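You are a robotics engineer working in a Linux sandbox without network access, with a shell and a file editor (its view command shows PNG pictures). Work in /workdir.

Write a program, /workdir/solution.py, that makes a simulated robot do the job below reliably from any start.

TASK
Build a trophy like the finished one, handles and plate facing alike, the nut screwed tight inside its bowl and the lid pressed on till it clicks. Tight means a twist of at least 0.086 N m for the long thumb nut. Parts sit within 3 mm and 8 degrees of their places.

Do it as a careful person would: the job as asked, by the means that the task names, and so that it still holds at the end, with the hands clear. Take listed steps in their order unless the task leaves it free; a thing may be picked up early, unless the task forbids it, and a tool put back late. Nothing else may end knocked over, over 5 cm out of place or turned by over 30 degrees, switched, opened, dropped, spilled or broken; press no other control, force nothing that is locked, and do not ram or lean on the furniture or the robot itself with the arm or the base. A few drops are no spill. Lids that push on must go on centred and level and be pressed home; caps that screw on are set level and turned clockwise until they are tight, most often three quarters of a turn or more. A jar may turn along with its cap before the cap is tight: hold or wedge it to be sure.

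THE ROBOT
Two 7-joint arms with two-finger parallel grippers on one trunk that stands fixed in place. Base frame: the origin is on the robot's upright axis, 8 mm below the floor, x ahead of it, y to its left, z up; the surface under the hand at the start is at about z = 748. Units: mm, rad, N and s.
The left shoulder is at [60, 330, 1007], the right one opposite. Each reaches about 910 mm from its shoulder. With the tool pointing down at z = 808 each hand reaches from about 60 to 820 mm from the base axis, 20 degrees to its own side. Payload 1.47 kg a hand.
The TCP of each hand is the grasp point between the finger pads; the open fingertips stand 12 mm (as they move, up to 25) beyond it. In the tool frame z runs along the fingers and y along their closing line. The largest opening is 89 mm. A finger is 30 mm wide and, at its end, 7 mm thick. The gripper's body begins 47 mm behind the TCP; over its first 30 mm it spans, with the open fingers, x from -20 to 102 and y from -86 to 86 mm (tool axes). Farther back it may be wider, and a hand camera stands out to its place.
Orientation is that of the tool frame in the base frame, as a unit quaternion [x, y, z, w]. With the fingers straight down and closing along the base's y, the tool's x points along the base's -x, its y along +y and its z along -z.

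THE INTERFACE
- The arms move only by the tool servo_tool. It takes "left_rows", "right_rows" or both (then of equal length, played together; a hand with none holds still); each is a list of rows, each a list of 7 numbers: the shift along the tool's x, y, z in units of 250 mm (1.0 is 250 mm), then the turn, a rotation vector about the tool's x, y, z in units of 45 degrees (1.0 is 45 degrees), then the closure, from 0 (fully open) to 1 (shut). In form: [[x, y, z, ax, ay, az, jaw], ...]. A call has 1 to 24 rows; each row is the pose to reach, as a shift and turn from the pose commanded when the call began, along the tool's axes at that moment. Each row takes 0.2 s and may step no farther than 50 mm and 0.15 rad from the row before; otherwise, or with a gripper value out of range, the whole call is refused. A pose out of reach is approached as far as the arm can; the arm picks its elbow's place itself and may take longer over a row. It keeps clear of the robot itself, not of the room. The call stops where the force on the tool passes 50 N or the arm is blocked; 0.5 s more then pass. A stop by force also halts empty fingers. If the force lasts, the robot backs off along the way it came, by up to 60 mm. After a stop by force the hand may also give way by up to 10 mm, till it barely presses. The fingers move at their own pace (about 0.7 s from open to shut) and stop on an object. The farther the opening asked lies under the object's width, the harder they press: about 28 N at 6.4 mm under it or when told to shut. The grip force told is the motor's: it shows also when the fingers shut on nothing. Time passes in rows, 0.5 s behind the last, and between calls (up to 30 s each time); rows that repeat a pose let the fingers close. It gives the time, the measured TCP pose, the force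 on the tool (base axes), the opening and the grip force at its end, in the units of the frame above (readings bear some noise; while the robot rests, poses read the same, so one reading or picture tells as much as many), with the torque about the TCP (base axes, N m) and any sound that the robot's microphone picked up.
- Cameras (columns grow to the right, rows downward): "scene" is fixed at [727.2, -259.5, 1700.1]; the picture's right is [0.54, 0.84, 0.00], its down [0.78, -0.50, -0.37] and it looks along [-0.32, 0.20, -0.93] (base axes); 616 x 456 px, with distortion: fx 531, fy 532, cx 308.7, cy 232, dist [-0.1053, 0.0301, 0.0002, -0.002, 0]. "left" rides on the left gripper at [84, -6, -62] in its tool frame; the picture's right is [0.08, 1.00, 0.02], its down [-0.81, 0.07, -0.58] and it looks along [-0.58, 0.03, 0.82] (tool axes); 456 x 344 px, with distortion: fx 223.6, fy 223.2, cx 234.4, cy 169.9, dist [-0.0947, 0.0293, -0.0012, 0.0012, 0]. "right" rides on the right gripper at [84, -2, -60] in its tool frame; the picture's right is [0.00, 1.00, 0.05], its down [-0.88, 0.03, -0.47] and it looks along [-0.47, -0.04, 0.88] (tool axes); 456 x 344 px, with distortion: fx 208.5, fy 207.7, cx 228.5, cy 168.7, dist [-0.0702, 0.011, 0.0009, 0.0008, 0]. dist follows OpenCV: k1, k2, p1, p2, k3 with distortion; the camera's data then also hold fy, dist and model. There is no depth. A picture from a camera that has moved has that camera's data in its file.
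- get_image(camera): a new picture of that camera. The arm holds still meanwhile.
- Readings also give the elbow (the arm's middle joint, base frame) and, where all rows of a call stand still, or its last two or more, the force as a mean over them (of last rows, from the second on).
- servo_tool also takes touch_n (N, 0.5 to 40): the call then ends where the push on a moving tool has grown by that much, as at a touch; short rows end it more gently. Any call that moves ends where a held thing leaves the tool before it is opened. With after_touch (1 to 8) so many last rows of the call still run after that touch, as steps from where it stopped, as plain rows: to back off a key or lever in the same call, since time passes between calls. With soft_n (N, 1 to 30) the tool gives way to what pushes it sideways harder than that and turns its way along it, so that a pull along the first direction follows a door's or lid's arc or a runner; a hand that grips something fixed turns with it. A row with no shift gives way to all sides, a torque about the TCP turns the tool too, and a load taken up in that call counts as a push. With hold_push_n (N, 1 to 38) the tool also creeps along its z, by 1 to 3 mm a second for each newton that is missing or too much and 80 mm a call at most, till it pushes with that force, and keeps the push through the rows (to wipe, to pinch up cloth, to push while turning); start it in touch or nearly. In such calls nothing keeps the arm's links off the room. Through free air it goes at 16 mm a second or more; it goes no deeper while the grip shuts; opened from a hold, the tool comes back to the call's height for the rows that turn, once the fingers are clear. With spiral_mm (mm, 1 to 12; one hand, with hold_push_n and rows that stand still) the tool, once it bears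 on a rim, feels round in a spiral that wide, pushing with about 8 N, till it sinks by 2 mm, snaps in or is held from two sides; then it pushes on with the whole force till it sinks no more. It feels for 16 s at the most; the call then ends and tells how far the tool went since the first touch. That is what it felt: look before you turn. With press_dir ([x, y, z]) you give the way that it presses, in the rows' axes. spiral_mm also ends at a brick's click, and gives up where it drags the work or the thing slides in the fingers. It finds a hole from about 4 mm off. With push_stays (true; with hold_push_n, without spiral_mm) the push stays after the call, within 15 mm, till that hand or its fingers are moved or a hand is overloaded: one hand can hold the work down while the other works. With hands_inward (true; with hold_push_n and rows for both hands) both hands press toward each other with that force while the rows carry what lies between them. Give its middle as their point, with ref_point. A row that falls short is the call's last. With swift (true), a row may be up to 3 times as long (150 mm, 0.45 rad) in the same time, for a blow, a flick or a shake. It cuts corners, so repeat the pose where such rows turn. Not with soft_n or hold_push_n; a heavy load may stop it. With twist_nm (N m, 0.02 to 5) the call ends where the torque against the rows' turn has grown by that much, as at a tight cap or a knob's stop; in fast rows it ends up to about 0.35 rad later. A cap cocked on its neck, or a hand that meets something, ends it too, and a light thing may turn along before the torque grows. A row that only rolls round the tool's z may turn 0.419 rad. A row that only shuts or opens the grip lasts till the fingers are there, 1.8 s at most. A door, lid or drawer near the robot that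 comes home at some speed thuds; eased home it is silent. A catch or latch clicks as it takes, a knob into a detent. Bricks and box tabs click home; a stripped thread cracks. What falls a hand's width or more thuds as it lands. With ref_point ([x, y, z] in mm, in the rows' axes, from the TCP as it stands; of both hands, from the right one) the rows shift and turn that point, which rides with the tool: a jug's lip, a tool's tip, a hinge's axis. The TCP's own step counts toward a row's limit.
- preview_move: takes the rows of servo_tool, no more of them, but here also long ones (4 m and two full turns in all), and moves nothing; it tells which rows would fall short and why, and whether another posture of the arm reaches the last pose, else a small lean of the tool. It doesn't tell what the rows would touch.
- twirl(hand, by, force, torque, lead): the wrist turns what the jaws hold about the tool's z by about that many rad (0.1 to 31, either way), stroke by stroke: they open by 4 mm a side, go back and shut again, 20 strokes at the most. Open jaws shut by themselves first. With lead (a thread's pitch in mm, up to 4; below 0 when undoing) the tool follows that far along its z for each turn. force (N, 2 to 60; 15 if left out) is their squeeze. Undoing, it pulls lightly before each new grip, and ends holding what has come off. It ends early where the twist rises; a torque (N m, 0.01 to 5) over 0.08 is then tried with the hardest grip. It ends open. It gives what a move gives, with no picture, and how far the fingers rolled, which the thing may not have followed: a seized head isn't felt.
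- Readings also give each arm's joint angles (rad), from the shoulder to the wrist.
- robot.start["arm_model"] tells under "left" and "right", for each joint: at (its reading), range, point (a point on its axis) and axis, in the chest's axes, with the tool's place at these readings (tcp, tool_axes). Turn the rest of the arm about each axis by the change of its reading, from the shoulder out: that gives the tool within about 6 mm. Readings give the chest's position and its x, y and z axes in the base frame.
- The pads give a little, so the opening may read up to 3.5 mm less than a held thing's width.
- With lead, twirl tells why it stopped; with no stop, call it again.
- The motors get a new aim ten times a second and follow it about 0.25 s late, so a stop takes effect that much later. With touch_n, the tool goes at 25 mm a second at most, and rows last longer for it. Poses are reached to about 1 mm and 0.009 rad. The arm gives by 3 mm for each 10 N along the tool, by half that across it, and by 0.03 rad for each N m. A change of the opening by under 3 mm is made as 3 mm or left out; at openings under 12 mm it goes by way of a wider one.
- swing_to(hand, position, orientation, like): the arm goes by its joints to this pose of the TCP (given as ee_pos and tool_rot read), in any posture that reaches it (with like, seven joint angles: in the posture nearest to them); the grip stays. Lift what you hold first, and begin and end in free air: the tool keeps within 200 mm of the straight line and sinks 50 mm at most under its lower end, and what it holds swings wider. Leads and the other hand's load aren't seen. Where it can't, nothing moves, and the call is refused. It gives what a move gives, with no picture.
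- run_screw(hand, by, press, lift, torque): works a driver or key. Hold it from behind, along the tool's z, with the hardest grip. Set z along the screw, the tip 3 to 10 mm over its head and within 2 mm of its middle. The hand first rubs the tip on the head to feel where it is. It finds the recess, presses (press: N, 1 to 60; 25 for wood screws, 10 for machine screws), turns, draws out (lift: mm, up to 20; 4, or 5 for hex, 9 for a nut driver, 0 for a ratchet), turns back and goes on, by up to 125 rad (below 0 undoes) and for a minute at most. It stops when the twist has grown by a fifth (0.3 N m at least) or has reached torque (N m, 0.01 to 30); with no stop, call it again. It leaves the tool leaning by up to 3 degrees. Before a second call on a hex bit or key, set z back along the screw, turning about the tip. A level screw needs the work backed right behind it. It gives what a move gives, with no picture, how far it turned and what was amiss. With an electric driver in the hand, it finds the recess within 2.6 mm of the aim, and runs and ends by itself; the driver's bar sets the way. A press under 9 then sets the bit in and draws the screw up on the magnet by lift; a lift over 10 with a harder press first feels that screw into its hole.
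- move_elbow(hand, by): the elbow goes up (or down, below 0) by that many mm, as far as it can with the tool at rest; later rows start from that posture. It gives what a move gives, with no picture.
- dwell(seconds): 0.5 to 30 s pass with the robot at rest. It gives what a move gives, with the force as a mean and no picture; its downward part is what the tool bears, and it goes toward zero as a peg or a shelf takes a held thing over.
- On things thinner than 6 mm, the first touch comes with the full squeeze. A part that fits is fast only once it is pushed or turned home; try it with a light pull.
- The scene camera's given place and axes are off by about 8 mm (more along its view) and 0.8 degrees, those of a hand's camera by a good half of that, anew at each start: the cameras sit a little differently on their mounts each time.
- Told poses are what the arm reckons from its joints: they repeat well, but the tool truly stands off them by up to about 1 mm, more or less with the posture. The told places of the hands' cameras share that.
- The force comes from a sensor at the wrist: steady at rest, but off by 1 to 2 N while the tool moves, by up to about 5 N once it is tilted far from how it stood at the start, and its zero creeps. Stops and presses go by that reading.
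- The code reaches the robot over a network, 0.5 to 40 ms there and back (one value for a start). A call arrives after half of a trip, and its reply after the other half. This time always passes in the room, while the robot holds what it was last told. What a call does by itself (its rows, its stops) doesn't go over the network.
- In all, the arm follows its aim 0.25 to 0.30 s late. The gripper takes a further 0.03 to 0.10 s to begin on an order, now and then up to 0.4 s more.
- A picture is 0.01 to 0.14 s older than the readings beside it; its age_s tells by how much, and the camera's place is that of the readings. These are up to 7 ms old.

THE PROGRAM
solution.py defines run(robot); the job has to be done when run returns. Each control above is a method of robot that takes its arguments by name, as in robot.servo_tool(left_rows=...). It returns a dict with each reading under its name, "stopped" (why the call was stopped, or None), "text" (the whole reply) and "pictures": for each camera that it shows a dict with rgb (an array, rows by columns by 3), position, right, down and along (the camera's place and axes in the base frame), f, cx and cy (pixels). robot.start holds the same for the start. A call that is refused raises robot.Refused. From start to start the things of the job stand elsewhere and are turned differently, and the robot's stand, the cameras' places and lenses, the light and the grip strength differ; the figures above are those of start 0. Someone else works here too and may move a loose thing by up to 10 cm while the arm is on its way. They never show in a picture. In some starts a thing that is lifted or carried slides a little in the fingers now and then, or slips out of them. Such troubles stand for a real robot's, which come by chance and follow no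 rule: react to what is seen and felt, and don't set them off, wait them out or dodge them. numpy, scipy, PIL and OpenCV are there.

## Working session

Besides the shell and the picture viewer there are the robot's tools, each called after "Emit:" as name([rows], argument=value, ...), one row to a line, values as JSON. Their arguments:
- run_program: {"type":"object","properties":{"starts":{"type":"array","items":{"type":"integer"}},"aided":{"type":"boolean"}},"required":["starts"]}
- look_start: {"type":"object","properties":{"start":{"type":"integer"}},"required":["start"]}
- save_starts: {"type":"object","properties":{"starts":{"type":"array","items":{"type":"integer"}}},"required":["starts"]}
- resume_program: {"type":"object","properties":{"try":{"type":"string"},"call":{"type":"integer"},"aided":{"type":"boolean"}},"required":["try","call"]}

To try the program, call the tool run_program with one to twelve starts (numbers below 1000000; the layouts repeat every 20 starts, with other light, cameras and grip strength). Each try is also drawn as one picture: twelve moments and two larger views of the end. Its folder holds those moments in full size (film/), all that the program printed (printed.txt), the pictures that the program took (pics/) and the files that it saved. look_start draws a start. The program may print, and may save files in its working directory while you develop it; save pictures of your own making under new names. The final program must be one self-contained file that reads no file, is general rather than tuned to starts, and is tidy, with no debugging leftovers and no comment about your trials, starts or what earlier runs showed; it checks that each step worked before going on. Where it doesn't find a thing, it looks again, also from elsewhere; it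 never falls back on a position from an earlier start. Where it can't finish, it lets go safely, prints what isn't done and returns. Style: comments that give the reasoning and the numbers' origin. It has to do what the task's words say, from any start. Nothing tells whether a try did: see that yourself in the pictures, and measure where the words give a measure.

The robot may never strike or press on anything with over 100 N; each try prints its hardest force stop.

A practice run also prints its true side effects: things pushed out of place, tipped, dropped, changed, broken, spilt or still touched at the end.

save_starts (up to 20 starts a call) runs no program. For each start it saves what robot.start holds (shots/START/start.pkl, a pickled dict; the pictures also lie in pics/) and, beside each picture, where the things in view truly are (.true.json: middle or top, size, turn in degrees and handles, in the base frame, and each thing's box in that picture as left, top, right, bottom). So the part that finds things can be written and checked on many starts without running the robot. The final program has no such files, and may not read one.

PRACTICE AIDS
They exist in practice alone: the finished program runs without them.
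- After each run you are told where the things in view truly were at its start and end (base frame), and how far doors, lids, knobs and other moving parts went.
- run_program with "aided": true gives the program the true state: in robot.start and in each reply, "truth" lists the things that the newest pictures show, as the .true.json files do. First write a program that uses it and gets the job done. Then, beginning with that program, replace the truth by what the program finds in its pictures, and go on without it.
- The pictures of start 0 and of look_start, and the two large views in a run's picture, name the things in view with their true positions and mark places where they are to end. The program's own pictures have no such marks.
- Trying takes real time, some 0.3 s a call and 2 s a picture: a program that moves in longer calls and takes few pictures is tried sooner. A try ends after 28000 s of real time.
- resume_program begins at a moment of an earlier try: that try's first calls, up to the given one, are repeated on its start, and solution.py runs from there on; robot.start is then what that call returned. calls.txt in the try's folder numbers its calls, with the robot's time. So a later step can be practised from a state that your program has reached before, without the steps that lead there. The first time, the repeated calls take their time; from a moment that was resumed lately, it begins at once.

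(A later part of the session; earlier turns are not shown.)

View /workdir/view/s.png

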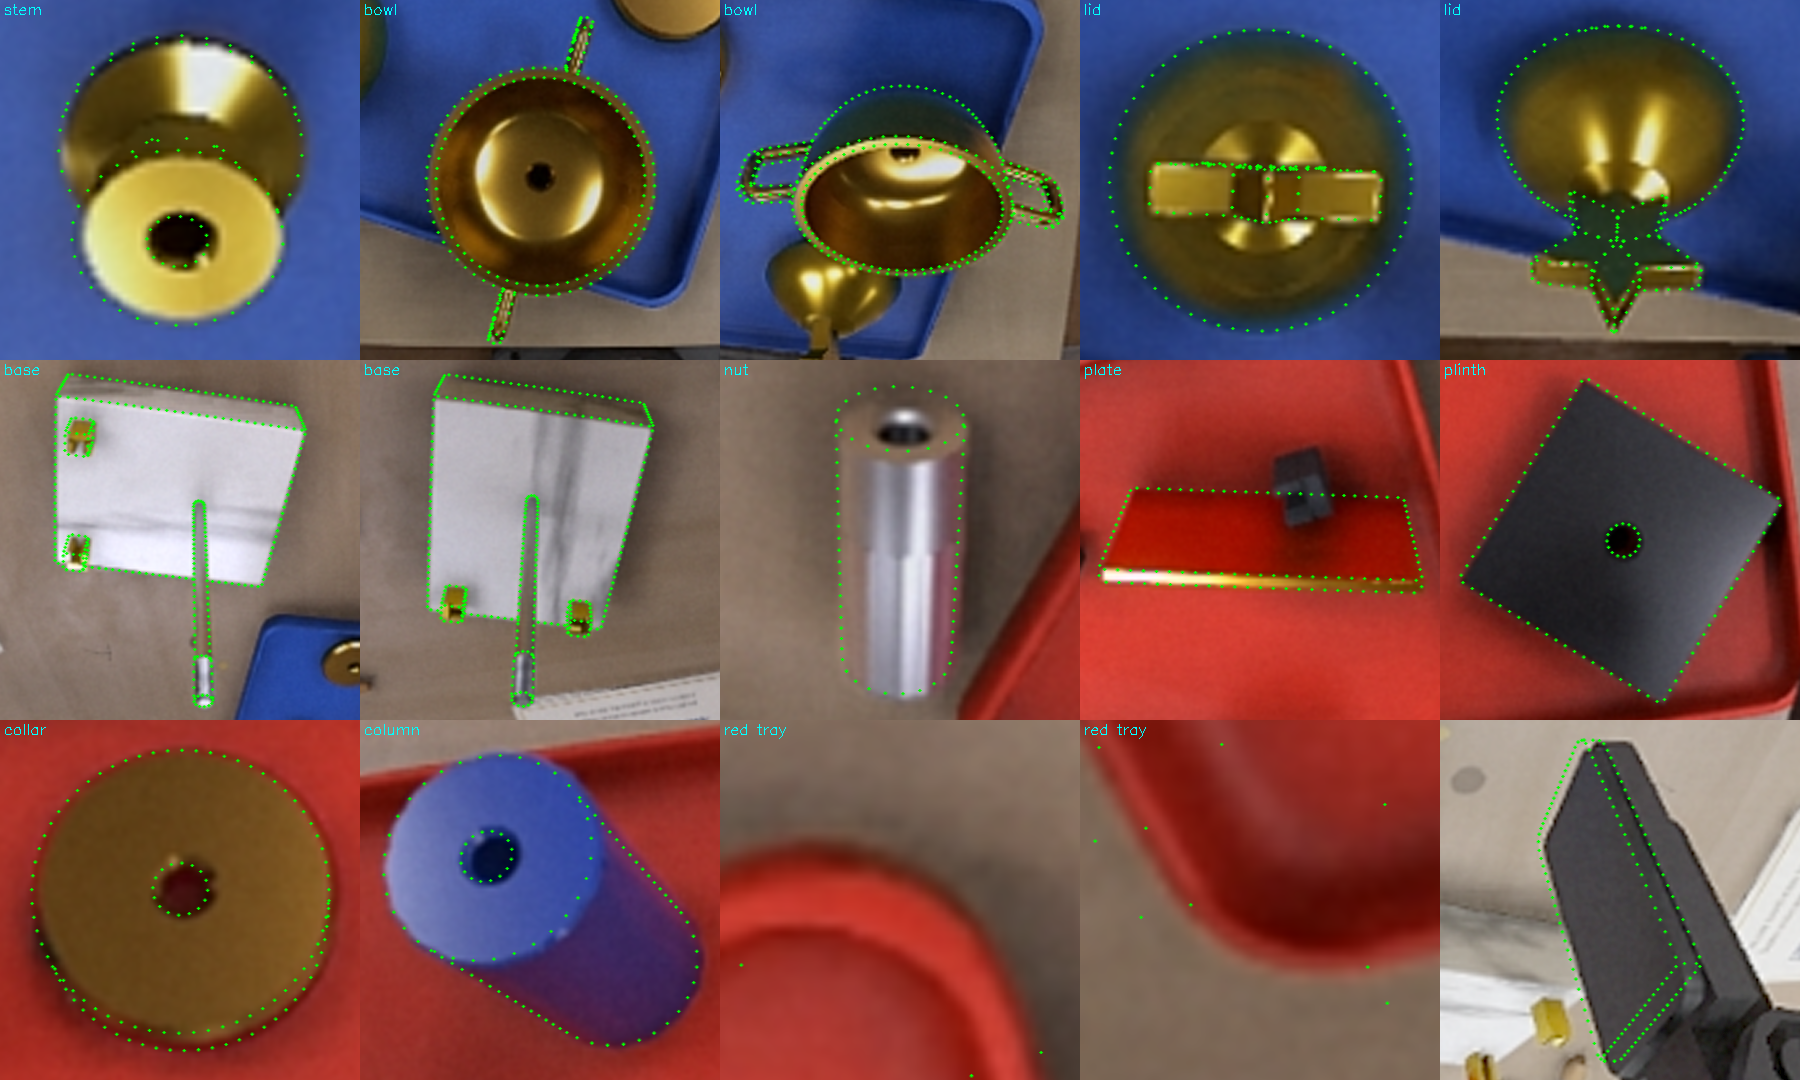

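```bash
cd /workdir && cat dev/p1_geom.py
```

```text
"""Builds the trophy: plate, plinth, collar, column, collar, stem, bowl, nut, lid.

Everything is found by fitting the outlines of known shapes to the edges in the hand
cameras' pictures, because polished metal has no steady colour. Each part is looked at
again before it is gripped, in the hand, and in its place. Units: mm, rad, N.
"""
import functools
import itertools

import cv2
import numpy as np
from scipy.spatial import ConvexHull
from scipy.spatial.transform import Rotation

# ------------------------------------------------------------------------- poses

inv, norm, rad = np.linalg.inv, np.linalg.norm, np.radians
X, Y, Z = np.eye(3)


def pose(position=(0, 0, 0), axes=np.eye(3)):
    """A pose is a 4 x 4 matrix."""
    matrix = np.eye(4)
    matrix[:3, :3], matrix[:3, 3] = axes, position
    return matrix


def turn(vector):
    return pose(axes=cv2.Rodrigues(np.asarray(vector, float))[0])


def turn_of(matrix):
    return Rotation.from_matrix(matrix[:3, :3]).as_rotvec()


def moved(matrix, points):
    return np.asarray(points) @ matrix[:3, :3].T + matrix[:3, 3]


def unit(vectors):
    return vectors / np.maximum(norm(vectors, axis=-1, keepdims=True), 1e-9)


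def heading(vector):
    return np.arctan2(vector[1], vector[0])


def wrapped(angle, period=2 * np.pi):
    return (angle + period / 2) % period - period / 2


# ------------------------------------------------------------------------ shapes

class Shape:
    """A rigid body made of convex pieces, with rings (the rims of holes) drawn on it."""

    def __init__(self, pieces, rings=(), spacing=2.5, shortest_edge=0.0):
        self.pieces = [np.asarray(piece, float) for piece in pieces]
        self.rings, self.spacing, self.shortest_edge = list(rings), spacing, shortest_edge
        self.corners = np.vstack(self.pieces)
        self.middle = (self.corners.min(0) + self.corners.max(0)) / 2
        self.radius = norm(self.corners - self.middle, axis=1).max()
        self.hulls = [ConvexHull(piece) for piece in self.pieces]
        planes = [np.unique(hull.equations.round(4), axis=0) for hull in self.hulls]
        self.planes = np.vstack(planes).astype(np.float32)
        self.first_plane = np.cumsum([0] + [len(p) for p in planes[:-1]])

    def edges(self):
        """Points on all edges: place, stretch of edge, and the two faces' normals."""
        lines = []
        for hull in self.hulls:
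            normals = hull.equations[:, :3]
            for face, k in np.ndindex(hull.neighbors.shape):
                other = hull.neighbors[face, k]
                if face < other and normals[face] @ normals[other] < 0.9999:
                    ends = hull.points[np.delete(hull.simplices[face], k)]
                    lines.append((*ends, normals[face], normals[other]))
        for radius, height, facing in self.rings:
            ring = revolved([(radius, height)], 16 if radius < 10 else 32)
            lines += [(a, b, facing * Z, unit(facing * Z - 0.9 * unit((a + b) * (X + Y))))
                      for a, b in zip(ring, np.roll(ring, 1, 0))]
        samples = []
        for a, b, left, right in lines:
            if norm(b - a) > self.shortest_edge:
                count = max(1, round(norm(b - a) / self.spacing))
                samples += [(a + (b - a) * (k + 0.5) / count, (b - a) / count, left, right)
                            for k in range(count)]
        return np.array(samples).transpose(1, 0, 2).copy()

    def outline(self, eye):
        """The creases and silhouettes that the eye sees, as points and stretches."""
        points, stretch, left, right = self.edges
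        sight = eye - points
        front_left, front_right = (left * sight).sum(1) > 0, (right * sight).sum(1) > 0
        crease = (left * right).sum(1) < 0.77                  # bent by over 40 degrees
        drawn = np.flatnonzero((front_left != front_right) | (crease & front_left))
        drawn = drawn[~self.hides(points[drawn], eye)]
        # On a round surface the facets' edges zigzag; its true silhouette doesn't.
        along = unit(np.cross((left + right)[drawn], sight[drawn]))
        smooth = along * (along * stretch[drawn]).sum(1, keepdims=True)
        return points[drawn], np.where(crease[drawn, None], stretch[drawn], smooth)

    def over_faces(self, points):
        return np.float32(points) @ self.planes[:, :3].T + self.planes[:, 3]

    def hides(self, points, eye, grown=-0.15):
        """Which points' lines of sight pass through the body."""
        start = self.over_faces(points) - np.float32(grown)
        fall = start - (self.over_faces(eye) - np.float32(grown))
        crossing = start / np.where(fall == 0, np.float32(-1e-6), fall)
        enters = np.maximum.reduceat(np.where(fall > 0, crossing, 0), self.first_plane, 1)
        leaves = np.minimum.reduceat(np.where(fall > 0, 1, crossing), self.first_plane, 1)
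        return (enters < leaves).any(1)

    def distance(self, points):
        """How far points lie outside the body; an underestimate beyond its corners."""
        return np.maximum.reduceat(self.over_faces(points), self.first_plane, 1).min(1)


def box(xs, ys, zs):
    return np.array(list(itertools.product(xs, ys, zs)), float)


def revolved(profile, facets=32):
    """The corners of a profile of (radius, height) pairs turned about z."""
    angles = np.arange(facets) * 2 * np.pi / facets
    return np.array([(r * np.cos(a), r * np.sin(a), z) for r, z in profile for a in angles])


def slab(outline, thickness):
    """The corners of an outline of (x, z) pairs given a thickness along y."""
    return np.array([(x, y, z) for x, z in outline for y in (-thickness / 2, thickness / 2)])


def mirrored(pieces, axis=X):
    return pieces + [piece * (1 - 2 * axis) for piece in pieces]


def star(outer, inner, height, thickness):
    def corner(k):
        radius = inner if k % 2 else outer
        return radius * np.sin(k * np.pi / 5), height + radius * np.cos(k * np.pi / 5)
    return [slab([corner(k - 1), corner(k), corner(k + 1), (0, height)], thickness)
            for k in range(0, 10, 2)]


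def tray(height):
    """A tray of 210 x 170 mm: its floor, four walls and the cut corners between them."""
    corner = np.array([(x, y, z) for x, y in ((105, 77), (97, 85), (101, 75), (95, 81))
                       for z in (0, height)])
    walls = (mirrored([box((101, 105), (-75, 75), (0, height))])
             + mirrored([box((-95, 95), (81, 85), (0, height))] + mirrored([corner]), Y))
    return Shape(walls, spacing=8, shortest_edge=50)


# Sizes are measured in rectified close-ups. A part's origin is the middle of its foot.
TRAY_FLOOR = 4.0
BASE_TOP = 30.0
ROD = np.array([0.0, 14.0, 0.0])        # the rod's axis on the base
ROD_TOP = 148.7
SLOT = np.array([0.0, -43.0, BASE_TOP])  # where the plate stands, its lettering toward -y
POST_HEIGHT = 16.0
HOLE = 3.8

POST = [box(xs, SLOT[1] + np.array(ys), (BASE_TOP, BASE_TOP + POST_HEIGHT))
        for xs, ys in (((26, 36), (-4.8, 4.8)),)]
HANDLE = [slab(outline, 3.2) for outline in (
    [(26, 12), (25, 15), (42, 18), (41, 21)], [(42, 18), (41, 21), (44.6, 21), (44.6, 32), (41, 32)],
    [(44.6, 32), (41, 32), (41, 35), (29, 33), (29, 30)])]
SHAPES = {
    "red tray": tray(18),
    "blue tray": tray(14),
    "base": Shape([box((-45, 45), (-55, 55), (0, BASE_TOP)),
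                   ROD + revolved([(2.6, BASE_TOP), (2.6, 132)], 12),
                   ROD + revolved([(3, 132), (3, ROD_TOP)], 12)] + mirrored(POST), spacing=3.5),
    "plate": Shape([box((-31, 31), (-1.5, 1.5), (0, 32))]),
    "plinth": Shape([box((-27, 27), (-27, 27), (0, 14))], [(HOLE, 14, 1), (HOLE, 0, -1)]),
    "collar": Shape([revolved([(20.3, 0), (20.3, 8)])], [(HOLE, 8, 1), (HOLE, 0, -1)]),
    "column": Shape([revolved([(15.2, 0), (15.2, 42)])], [(HOLE, 42, 1), (HOLE, 0, -1)]),
    "stem": Shape([revolved([(17, 0), (17, 2), (7, 9.5)]),
                   revolved([(7, 9), (9.5, 14.5), (8, 19)], 16),
                   revolved([(8, 18.5), (13, 24)])], [(HOLE, 24, 1), (HOLE, 0, -1)]),
    "bowl": Shape([revolved([(10, 0), (18, 4), (24, 11), (27.5, 20), (29, 36)])]
                  + mirrored(HANDLE), [(26.5, 36, 1), (HOLE, 0, -1)]),
    "nut": Shape([revolved([(8, 0), (8, 40)], 20)], spacing=2),
    "lid": Shape([revolved([(25.5, 0), (25.5, 5)]),
                  revolved([(29, 5), (26, 12), (19, 20), (7, 29)])] + star(17.5, 8, 43.5, 7)),
}

# The finished trophy from the bottom up, with the height of each part's foot. The nut
# bears on the bowl's 3 mm floor, and the lid's 5 mm spigot goes down inside the bowl.
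STACK = [("plinth", 30), ("collar", 44), ("column", 52), ("collar", 94), ("stem", 102),
         ("bowl", 126), ("nut", 129), ("lid", 157)]
PLACES = [("plate", pose(SLOT))] + [(name, pose(ROD + height * Z)) for name, height in STACK]
SHAPES["finished trophy"] = Shape(
    SHAPES["base"].pieces[:1] + mirrored(POST)
    + [moved(place, piece) for name, place in PLACES if name != "nut"
       for piece in SHAPES[name].pieces], spacing=4)

OPEN = 89.0


def fingertip(width):
    """How far the tips stand beyond the TCP: they swing on 55 mm links, 12 mm when open."""
    return np.sqrt(55 ** 2 - (width / 2 - 9) ** 2) - 30.0


def finger_pieces(width):
    """Both fingers from the tips back, and the links that they swing on."""
    y, z = width / 2, fingertip(width)
    return mirrored([
        box((-15, 15), (y, y + 7), (z - 24, z)),
        box((-15, 15), (y, y + 11), (z - 40, z - 24)),
        np.vstack([box((-14, 14), (y + 3, y + 18), (z - 38,)),
                   box((-14, 14), (y + 3, y + 38), (z - 58, z - 68))]),
        np.vstack([box((-18, 18), (y + 3, y + 38), (z - 60,)), box((-18, 18), (12, 46), (-91,))]),
    ], Y)


def pad_shape(width):
    """The last 20 mm of the fingers with their rounded corners, as the cameras see them."""
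    y, z = width / 2, fingertip(width)
    outline = [(side * (12 + 3 * np.cos(a)), z - 3 + 3 * np.sin(a))
               for side in (-1, 1) for a in rad([0, 30, 60, 90])] + [(-15, z - 36), (15, z - 36)]
    return Shape(mirrored([slab(outline, 3) + (y + 1.5) * Y], Y), spacing=1.5)


class Thing:
    """A shape at a pose in the base frame; support tells how well the pictures agree."""

    def __init__(self, name, at):
        self.name, self.shape, self.pose, self.support = name, SHAPES[name], at, 0.0

    @property
    def middle(self):
        return moved(self.pose, self.shape.middle)

    @property
    def corners(self):
        return moved(self.pose, self.shape.corners)

    def distance(self, points):
        return self.shape.distance(moved(inv(self.pose), points))
```

```bash
cd /workdir && cat dev/p2_vision.py && cat dev/env.py && cat dev/t1.py
```

```text
# ---------------------------------------------------------------------- pictures

class View:
    """One picture. A hand's camera sits at the tool's pose times the arm's mount."""

    def __init__(self, picture, arm, width):
        self.rgb, self.arm, self.width = picture["rgb"], arm, width
        self.tool = told_pose(picture) @ inv(arm.told_mount)
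        self.focal = np.array([picture["f"], picture.get("fy", picture["f"])])
        self.centre = np.array([picture["cx"], picture["cy"]])
        self.distortion = picture.get("dist", np.zeros(5))
        # Slopes of the logarithm don't depend on exposure; the offset tames dark grain.
        level = np.log(self.rgb.astype(np.float32) + np.float32(0.3 * self.rgb.mean()))
        level = cv2.GaussianBlur(level, (0, 0), 0.6)
        self.slopes = [cv2.Sobel(level, -1, dx, 1 - dx, scale=1 / 8) for dx in (1, 0)]
        self.mask_hand()

    @property
    def camera(self):
        return self.tool @ self.arm.mount

    def project(self, points):
        camera = self.camera
        local = (points - camera[:3, 3]) @ camera[:3, :3]
        flat = local[..., :2] / np.maximum(local[..., 2:], 1.0)
        x, y = flat[..., 0], flat[..., 1]
        k1, k2, p1, p2, k3 = self.distortion
        r2 = np.minimum(x * x + y * y, 4.0)       # the lens model holds only within view
        flat = (flat * (1 + r2 * (k1 + r2 * (k2 + r2 * k3)))[..., None]
                + flat * np.clip(2 * p1 * y + 2 * p2 * x, -0.1, 0.1)[..., None]
                + r2[..., None] * (p2, p1))
        return flat * self.focal + self.centre

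    def silhouette(self, pieces, at, grown=0):
        mask = np.zeros(self.rgb.shape[:2], np.uint8)
        for piece in pieces:
            pixels = np.clip(self.project(moved(at, piece)), -3000, 3000)
            cv2.fillConvexPoly(mask, cv2.convexHull(np.int32(pixels * 8 + 0.5)), 1, shift=3)
        kernel = cv2.getStructuringElement(cv2.MORPH_ELLIPSE, (2 * abs(grown) + 1,) * 2)
        return (cv2.dilate if grown > 0 else cv2.erode)(mask, kernel) > 0

    def mask_hand(self):
        """Marks the pixels that show the room, not the hand or the picture's border."""
        hand = finger_pieces(self.width) + [box((-20, 20), (-45, 45), (-77, -47))]
        self.open = np.zeros(self.rgb.shape[:2], bool)
        self.open[3:-3, 3:-3] = ~self.silhouette(hand, self.tool, 3)[3:-3, 3:-3]

    def outline(self, shape, at, others=(), mask=None):
        """What shows of a shape's outline: its points, their pixels, the normals in the
        picture, the pixels along those per mm of shift, and each stretch's length."""
        eye = self.camera[:3, 3]
        points, stretch = shape.outline(moved(inv(at), eye))
        points, stretch = moved(at, points), stretch @ at[:3, :3].T
        across = unit(np.cross(stretch, points - eye))
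        pixels, ahead, aside = self.project(np.array([points, points + stretch, points + across]))
        normals = unit((ahead - pixels)[:, ::-1] * (1, -1))
        gain = across * ((aside - pixels) * normals).sum(1, keepdims=True)
        lengths = norm(ahead - pixels, axis=1)
        seen = lookup(self.open if mask is None else mask, pixels) & (lengths > 0.2)
        for other in others:
            if seen.any() and self.may_hide(other, points[seen]):
                back = inv(other.pose)
                seen[seen] = ~other.shape.hides(moved(back, points[seen]), moved(back, eye))
        return points[seen], pixels[seen], normals[seen], gain[seen], lengths[seen]

    def may_hide(self, thing, points):
        eye = self.camera[:3, 3]
        passing = norm(np.cross(unit(points - eye), thing.middle - eye), axis=1)
        return passing.min() < thing.shape.radius

    def nearest_edges(self, pixels, normals, reach):
        """Along each normal: the offset of the likeliest edge, and its clarity (0 to 1)."""
        steps = np.arange(-reach - 0.5, reach + 0.6, 0.5)
        lines = np.float32(pixels[:, None] + steps[:, None] * normals[:, None])
        dx, dy = (cv2.remap(slope, lines, None, cv2.INTER_CUBIC) for slope in self.slopes)
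        nx, ny = normals.T[:, :, None, None]
        across, along = norm(dx * nx + dy * ny, axis=2), norm(dx * ny - dy * nx, axis=2)
        before, here, after = across[:, :-2], across[:, 1:-1], across[:, 2:]
        clear = clarity(here, along[:, 1:-1]) * (here >= before) * (here > after)
        merit = clear * here ** 0.3 * np.exp(-(steps[1:-1] / reach) ** 2 * 1.5)
        best = np.arange(len(pixels)), merit.argmax(1)
        bend = np.minimum((before + after - 2 * here)[best], -1e-6)
        between = np.clip((before - after)[best] / (4 * bend), -0.25, 0.25)
        return steps[1:-1][best[1]] + between, clear[best]


def told_pose(picture):
    axes = np.array([picture["right"], picture["down"], picture["along"]]).T
    return pose(picture["position"], Rotation.from_matrix(axes).as_matrix())


def lookup(image, pixels):
    """The image at the pixels, or at its border for those beyond it."""
    limit = image.shape[1] - 1, image.shape[0] - 1
    index = np.clip(pixels + 0.5, 0, limit).astype(int)
    return image[index[..., 1], index[..., 0]]


def clarity(across, along):
    """0 for grain and for edges over 27 degrees off the expected way, up to 1 for clear ones."""
    strength = np.maximum(across - 2 * along, 0) ** 2
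    return strength / (strength + 0.02 ** 2)


# How far a fit may expect a pose to be off: shifts (mm), then turns (rad), in base axes.
RESTING = (20, 20, 0.01, 1e-4, 1e-4, 0.5)
UPRIGHT = (20, 20, 5, 1e-4, 1e-4, 0.5)
FREE = (20, 20, 5, 0.2, 0.2, 0.5)


def evidence(view, shape, at, reach, others=(), mask=None):
    """Weighted equations for the shift of a shape's outline points, and the lengths of
    outline (pixels) that lie on an edge and that show at all."""
    points, pixels, normals, gain, lengths = view.outline(shape, at, others, mask)
    if len(points) < 5:
        return np.zeros((0, 3)), np.zeros((0, 3)), np.zeros(0), np.zeros(2)
    offsets, clear = view.nearest_edges(pixels, normals, reach)
    weights = np.sqrt(lengths * clear / (1 + (offsets / (0.3 * reach)) ** 2))
    matched = lengths * clear / (1 + (offsets / 1.2) ** 4)
    return points, gain * weights[:, None], offsets * weights, np.array([matched.sum(), lengths.sum()])


def twist_terms(points, gain, frame):
    """The equations' terms for a shift and a turn along the axes of a frame."""
    return np.hstack([gain @ frame[:3, :3], np.cross(points - frame[:3, 3], gain) @ frame[:3, :3]])


def nudged(at, frame, step):
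    return frame @ pose(step[:3]) @ turn(step[3:]) @ inv(frame) @ at


def fit(thing, views, give=RESTING, reaches=(4, 3, 2, 2), others=(), axes=np.eye(3)):
    """Moves a thing until its outline lies on the pictures' edges; returns it."""
    stiffness, total = 1 / np.square(give), np.zeros(6)
    for reach in reaches:
        frame = pose(thing.middle, axes)
        points, gain, offsets, lengths = zip(*(
            evidence(view, thing.shape, thing.pose, reach, others) for view in views))
        terms = twist_terms(np.vstack(points), np.vstack(gain), frame)
        step = np.linalg.solve(terms.T @ terms + np.diag(stiffness),
                               terms.T @ np.concatenate(offsets) - stiffness * total)
        thing.pose, total = nudged(thing.pose, frame, step), total + step
        matched, shown = np.sum(lengths, 0)
        thing.support = matched / (shown + 10)       # a few pixels alone prove nothing
    return thing


import sys,pickle,time,glob,os,json
_d='/workdir/dev/'
for _f in sorted(glob.glob(_d+'p[0-9]_*.py')): exec(compile(open(_f).read(),_f,'exec'))
np.set_printoptions(suppress=True,precision=2,linewidth=200)
class FakeArm: pass
NAMES={'marble trophy base':'base','trophy plate':'plate','trophy plinth':'plinth','trophy collar':'collar','trophy column':'column','trophy stem':'stem','trophy bowl':'bowl','long thumb nut':'nut','star lid':'lid','finished trophy':'finished trophy','red trophy parts tray':'red tray','blue trophy parts tray':'blue tray'}
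def truth_thing(t):
    n=NAMES[t['name']]; T=pose(t['centre'])@turn(Z*rad(t['yaw']))
    if t['tilt']>45: T=T@turn(Y*np.pi/2)
    return Thing(n,T@pose(-SHAPES[n].middle))
def load(run):
    S=pickle.load(open(run+'/shots.pkl','rb')); arms={}; truth={}
    for s in S:
        for t in s.get('truth') or []:
            if t['name'] in NAMES: truth.setdefault((t['name'],round(t['centre'][1]/50) if 'collar' in t['name'] else 0),truth_thing(t))
        h=s['cam']
        if h=='scene': continue
        if h not in arms:
            a=arms[h]=FakeArm(); a.name=h; a.told_mount=inv(s['T'][h])@told_pose(s['pic']); a.mount=a.told_mount.copy()
        s['v']=View(s['pic'],arms[h],s['width'][h])
    return S,arms,list(truth.values())
def tile(ims,cols,name='/workdir/view/s.png'):
    h=max(i.shape[0] for i in ims); w=max(i.shape[1] for i in ims)
    ims=[cv2.copyMakeBorder(i,0,h-i.shape[0],0,w-i.shape[1],0) for i in ims]
    while len(ims)%cols: ims.append(ims[0]*0)
    cv2.imwrite(name,np.vstack([np.hstack(ims[i:i+cols]) for i in range(0,len(ims),cols)]))
def draw(v,things,size=None,around=None,sc=2,mask=None,text='',gamma=1):
    im=v.rgb[:,:,::-1].copy(); o=np.zeros(2); out=(int(im.shape[1]*sc),int(im.shape[0]*sc))
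    if around is not None:
        p=v.project(around); c=(p.min(0)+p.max(0))/2; r=(p.max(0)-p.min(0)).max()/2+6; sc=size/2/r; o=c-r; out=(size,size)
    im=cv2.warpAffine(im,np.array([[sc,0,-o[0]*sc],[0,sc,-o[1]*sc]]),out,flags=cv2.INTER_CUBIC)
    im=(255*(im/255.)**gamma).astype(np.uint8)
    for t in things:
        for p in v.outline(t.shape,t.pose,[x for x in things if x is not t],mask)[1]:
            cv2.circle(im,tuple(np.int32((p-o)*sc*8)),8,(0,255,0),-1,cv2.LINE_AA,3)
    cv2.putText(im,text,(3,14),0,.5,(255,255,0),1)
    return im
exec(open('/workdir/dev/env.py').read())
S,arms,truth=load('runs/006_start13')
for h,x in (('left',[1.7,-.84,.59,-.13,-.21,-.4]),('right',[-.11,4.85,4.19,.4,-.12,.44])):
    arms[h].mount=arms[h].told_mount@pose(x[:3])@turn(rad(x[3:]))
ims=[]
for name,idx in (('stem',[12,13]),('bowl',[14,15]),('lid',[16,17]),('base',[27,29,30]),('nut',[31,32,33]),('plate',[34,35]),('plinth',[36,35]),('collar',[36,33]),('column',[36,35]),('red tray',[36,35,34])):
    V=[S[i]['v'] for i in idx]
    t=min([t for t in truth if t.name==name],key=lambda t:norm(t.middle-V[0].camera[:3,3])); p0=t.pose.copy(); t0=time.time()
    fit(t,V,UPRIGHT,(5,4,3,2,2))
    print(name,t.pose[:3,3]-p0[:3,3],np.degrees(turn_of(t.pose@inv(p0)))[2].round(1),round(t.support,2),round(time.time()-t0,2))
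    for v in (V[1:2] if name in('nut','plate') else V[-2:] if name in ('bowl','base','lid','red tray') else V[:1]): ims.append(draw(v,[t],360,t.corners if 'tray' not in name else t.corners[norm(t.corners-t.corners[norm(v.project(t.corners)-[228,100],axis=1).argmin()],axis=1)<40]*1.0,text=name))
v=S[12]['v']; SHAPES['pad']=pad_shape(88.8); t=Thing('pad',v.tool); ims.append(draw(v,[t],360,t.corners[:20],mask=v.open|True,gamma=.6))
tile(ims,5)
```

```bash
cd /workdir && cat dev/lib1.py && tail -40 solution.py && ls runs && cat dev/short.sh dev/sheet.py dev/ortho.py
```

```text
import numpy as np, pickle, cv2, time
from scipy.spatial.transform import Rotation as Rot
rad=np.radians; VERB=0
np.set_printoptions(suppress=True,precision=2,linewidth=200)
def rot(v): return cv2.Rodrigues(np.asarray(v,float))[0]
def rotvec(R): return Rot.from_matrix(R).as_rotvec()
def pose(p=(0,0,0),R=np.eye(3)):
    T=np.eye(4); T[:3,:3]=R; T[:3,3]=p; return T
inv=np.linalg.inv
def tool(p,yaw,tilt=0.): return pose(p,rot([0,0,yaw])@np.diag([1.,-1,-1])@rot([0,tilt,0]))
def tip(w): return 12+np.sqrt(55**2-(w/2-9)**2)-42.04
class Arm:
    def __init__(s,bot,h):
        s.b=bot; s.h=h; st=bot.r.start; m=st['arm_model'][h]
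        C=np.array(st['chest axes']).T; c=np.array(st['chest position'])
        s.at=np.array(m['at']); s.lim=np.array(m['range']); s.pt=np.array(m['point'])@C.T+c; s.ax=np.array(m['axis'])@C.T
        s.T0=pose(C@m['tcp']+c,C@np.array(m['tool_axes']).T)
        s.jaw=0. if st[h+'_finger_force']<3 else 1.; s.side=1 if h=='left' else -1
    def get(s,k): return np.array(s.b.last[s.h+'_'+k])
    @property
    def T(s): return pose(s.get('ee_pos'),Rot.from_quat(s.get('tool_rot')).as_matrix())
    def fk(s,q):
        R=np.eye(3); t=np.zeros(3); P=[];A=[]
        for i in range(7):
            P.append(R@s.pt[i]+t); A.append(R@s.ax[i])
            Ri=rot(s.ax[i]*(q[i]-s.at[i])); t=t+R@(s.pt[i]-Ri@s.pt[i]); R=R@Ri
        return pose(t,R)@s.T0,np.array(P),np.array(A)
    def az(s,p): return np.arctan2(p[1]-s.pt[0,1],p[0]-s.pt[0,0])
    def ik(s,T,q=None):
        if q is None:
            a=s.az(T[:3,3]-247*T[:3,2]); yaw=np.arctan2(T[0,1],-T[1,1])
            q=np.array([a*s.ax[0,2],0,0,1.9,0,1.2,s.side*((yaw-a+np.pi)%(2*np.pi)-np.pi)])
        q=q.copy(); W=np.array([1,1,.15,1,1,1,1])
        for it in range(40):
            F,P,A=s.fk(q)
            e=np.r_[(T[:3,3]-F[:3,3])/300,rotvec(T[:3,:3]@F[:3,:3].T)]
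            if np.abs(e).max()<1e-3: return q
            J=np.c_[np.cross(A,F[:3,3]-P)/300,A].T*W
            d=W*(J.T@np.linalg.solve(J@J.T+1e-3*np.eye(6),e))
            q=np.clip(q+d/max(1,np.abs(d).max()/.4),s.lim[:,0]+.05,s.lim[:,1]-.05)
    def log(s,what,T):
        M=s.T; L=s.b.last
        extra=[l for l in L['text'].split('\n') if not l.startswith(('left_','right_','chest','clock','left joints','right joints'))]
        if VERB or L["stopped"] or extra: print(f"{L['clock']} {what} {s.h} {M[:3,3]} err {M[:3,3]-T[:3,3]} {rotvec(M[:3,:3]@T[:3,:3].T)*1000} stop={L['stopped']} F{s.get('ft_force')} M{s.get('wrist_torque')} w{s.get('grip_width')} g{s.get('finger_force')} q{s.get('joint angles')}",extra or '')
    def swing(s,T):
        q=s.ik(T)
        if q is None: print('no ik',T[:3,3]); return False
        try: s.b.last=s.b.r.swing_to(hand=s.h,position=T[:3,3].tolist(),orientation=Rot.from_matrix(T[:3,:3]).as_quat().tolist(),like=q.tolist())
        except s.b.r.Refused as e: print('refused',e); return False
        s.log('swing',T)
        return True
    def go(s,T=None,width=None,step=45,astep=.14,hold=0,**kw):
        if width is not None: s.jaw=1-width/89
        if T is None: T=s.T
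        D=inv(s.T)@T; d=D[:3,3]; w=rotvec(D[:3,:3])
        n=min(24-hold,max(1,int(np.ceil(max(np.linalg.norm(d)/step,np.linalg.norm(w)/astep)))))
        rows=[[*(d*k/n/250),*(w*k/n/(np.pi/4)),s.jaw] for k in range(1,n+1)]
        rows+=[rows[-1]]*hold
        s.b.last=s.b.r.servo_tool(**{s.h+'_rows':np.array(rows).tolist()},**kw)
        s.log('go',T); return s.b.last
    def by(s,d,**kw): return s.go(pose(d)@s.T,**kw)
    def lookpose(s,target,dist,yaw,tilt):
        T=tool([0,0,0],rad(yaw),rad(tilt)); d=np.array([-.5,0,.866])
        T[:3,3]=np.array(target)-T[:3,:3]@(np.array([89,0,-63])+d*dist); return T
    def look(s,target,dist,yaw,tilt,tag='',top=1010):
        T=s.lookpose(target,dist,yaw,tilt); U=T.copy(); U[2,3]=max(U[2,3],top)
        if s.swing(U):
            s.go(T); s.snap(tag); s.go(U)
    def snap(s,tag=''): return s.b.snap(s.h,tag)
class Bot:
    def __init__(s,robot):
        s.r=robot; s.last=robot.start; s.shots=[]
        s.L=Arm(s,'left'); s.R=Arm(s,'right')
    def snap(s,cam,tag=''):
        o=s.r.get_image(camera=cam); pic=o['pictures'][cam]
        s.shots.append(dict(pic=pic,cam=cam,tag=tag,truth=o.get('truth'),T={'left':s.L.T,'right':s.R.T},width={h:s.last[h+'_grip_width'] for h in ('left','right')},q={h:s.last[h+'_joint angles'] for h in ('left','right')}))
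        return o
    def save(s):
        pickle.dump(s.shots,open('shots.pkl','wb'))

CAL=[(380,470,1030,0,30),(380,250,1030,0,30),(380,30,1030,0,30),(560,120,1030,-90,10),(520,200,1030,-175,10),(560,330,1030,90,10)]
def park(a): a.swing(tool([300,a.side*520,1100],a.side*.6))
def survey(a):
    s=a.side
    for (x,y,z,yaw,tilt) in CAL:
        if a.swing(tool([x,s*y,z],s*rad(yaw),rad(tilt))): a.snap('cal')
    def go(s,T=None,width=None,step=45,astep=.14,hold=0,**kw):
        if width is not None: s.jaw=1-width/89
        if T is None: T=s.T
        D=inv(s.T)@T; d=D[:3,3]; w=rotvec(D[:3,:3])
        n=min(24-hold,max(1,int(np.ceil(max(np.linalg.norm(d)/step,np.linalg.norm(w)/astep)))))
        rows=[[*(d*k/n/250),*(w*k/n/(np.pi/4)),s.jaw] for k in range(1,n+1)]
        rows+=[rows[-1]]*hold
        s.b.last=s.b.r.servo_tool(**{s.h+'_rows':np.array(rows).tolist()},**kw)
        s.log('go',T); return s.b.last
    def by(s,d,**kw): return s.go(pose(d)@s.T,**kw)
    def lookpose(s,target,dist,yaw,tilt):
        T=tool([0,0,0],rad(yaw),rad(tilt)); d=np.array([-.5,0,.866])
        T[:3,3]=np.array(target)-T[:3,:3]@(np.array([89,0,-63])+d*dist); return T
    def look(s,target,dist,yaw,tilt,tag='',top=1010):
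        T=s.lookpose(target,dist,yaw,tilt); U=T.copy(); U[2,3]=max(U[2,3],top)
        if s.swing(U):
            s.go(T); s.snap(tag); s.go(U)
    def snap(s,tag=''): return s.b.snap(s.h,tag)
class Bot:
    def __init__(s,robot):
        s.r=robot; s.last=robot.start; s.shots=[]
        s.L=Arm(s,'left'); s.R=Arm(s,'right')
    def snap(s,cam,tag=''):
        o=s.r.get_image(camera=cam); pic=o['pictures'][cam]
        s.shots.append(dict(pic=pic,cam=cam,tag=tag,truth=o.get('truth'),T={'left':s.L.T,'right':s.R.T},width={h:s.last[h+'_grip_width'] for h in ('left','right')},q={h:s.last[h+'_joint angles'] for h in ('left','right')}))
        return o
    def save(s):
        pickle.dump(s.shots,open('shots.pkl','wb'))

CAL=[(380,470,1030,0,30),(380,250,1030,0,30),(380,30,1030,0,30),(560,120,1030,-90,10),(520,200,1030,-175,10),(560,330,1030,90,10)]
def park(a): a.swing(tool([300,a.side*520,1100],a.side*.6))
def survey(a):
    s=a.side
    for (x,y,z,yaw,tilt) in CAL:
        if a.swing(tool([x,s*y,z],s*rad(yaw),rad(tilt))): a.snap('cal')
def run(robot):
    b=Bot(robot); L,R=b.L,b.R
    park(L); park(R); b.snap('scene','parked')
    survey(L); park(L); survey(R)
    b.save()
002_start0
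003_start3
004_start3
005_start0
005_start13
005_start5
005_start6
006_start13
007_start14
008_start21
008_start22
008_start24
008_start27
008_start28
008_start29
008_start30
008_start31
008_start38
008_start39
sed -E -e 's/; the commanded pose (now lies on the row.s line, as far along as the tool got|is now the measured one)//g' -e 's/the force on the tool changed by as much as was asked/TOUCH/g' -e 's/ M\[[^]]*\]//' -e 's/ q\[[^]]*\]//' -e 's/stop=None //' -e 's/stopped in row [0-9]+ \((left|right) hand\)://g' -e 's/ +/ /g' "$@"
import sys,pickle,cv2,numpy as np
run=sys.argv[1]; sc=float(sys.argv[2]); cols=int(sys.argv[3]); idx=[int(a) for a in sys.argv[4:]]
S=pickle.load(open(run+'/shots.pkl','rb'))
if not idx: idx=range(len(S))
ims=[]
for i in idx:
    im=S[i]['pic']['rgb'][:,:,::-1]
    im=cv2.resize(im,(int(456*sc),int(344*sc)),interpolation=cv2.INTER_CUBIC)
    cv2.putText(im,f"{i} {S[i]['cam']} {S[i]['tag']}",(5,18),0,.6,(0,255,0),2); ims.append(im)
while len(ims)%cols: ims.append(ims[0]*0)
cv2.imwrite('view/s.png',np.vstack([np.hstack(ims[i:i+cols]) for i in range(0,len(ims),cols)]))
import sys; sys.path.insert(0,'/workdir/dev')
from cal0 import *
def load(run):
    S=pickle.load(open(run+'/shots.pkl','rb'))
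    for s in S: s['v']=View(s['pic'])
    for h in ('left','right'):
        V=[s['v'] for s in S if s['cam']==h and s['tag']=='cal']
        if not V: continue
        x,z=calib(V,verbose=False)
        for s in S:
            if s['cam']==h: s['v'].T=s['v'].told@pose(x[:3],rot(x[3:]/400))
    return S
def ortho(v,o,ex,ey,xr,yr,sc,tick=10):
    X,Y=np.meshgrid(np.arange(xr[0],xr[1],1/sc),np.arange(yr[1],yr[0],-1/sc))
    uv=v.project(np.array(o)+X[...,None]*np.array(ex)+Y[...,None]*np.array(ey)).astype(np.float32)
    im=cv2.remap(v.rgb[:,:,::-1].copy(),uv[...,0],uv[...,1],cv2.INTER_CUBIC)
    im=(255*(im/255.)**.7).astype(np.uint8)
    for x in range(int(np.ceil(xr[0]/tick))*tick,xr[1],tick):
        cv2.putText(im,str(x),(int((x-xr[0])*sc)-8,12),0,.4,(0,255,0),1)
        for y in range(int(np.ceil(yr[0]/tick))*tick,yr[1],tick):
            cv2.drawMarker(im,(int((x-xr[0])*sc),int((yr[1]-y)*sc)),(0,255,0),0,5)
            cv2.putText(im,str(y),(0,int((yr[1]-y)*sc)+4),0,.4,(0,255,0),1)
    return im
def tile(ims,cols,name='view/s.png'):
    h=max(i.shape[0] for i in ims); w=max(i.shape[1] for i in ims)
    ims=[cv2.copyMakeBorder(i,0,h-i.shape[0],0,w-i.shape[1],0) for i in ims]
    while len(ims)%cols: ims.append(ims[0]*0)
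    cv2.imwrite(name,np.vstack([np.hstack(ims[i:i+cols]) for i in range(0,len(ims),cols)]))
def u(a): return np.array([np.cos(rad(a)),np.sin(rad(a)),0])
Z=np.array([0,0,1.])
```

```bash
cd /workdir && python dev/sheet.py runs/008_start21 1.0 4 1 2 3 4 5 6 7 8 9 10 11 12
```

```text
(no output)
```

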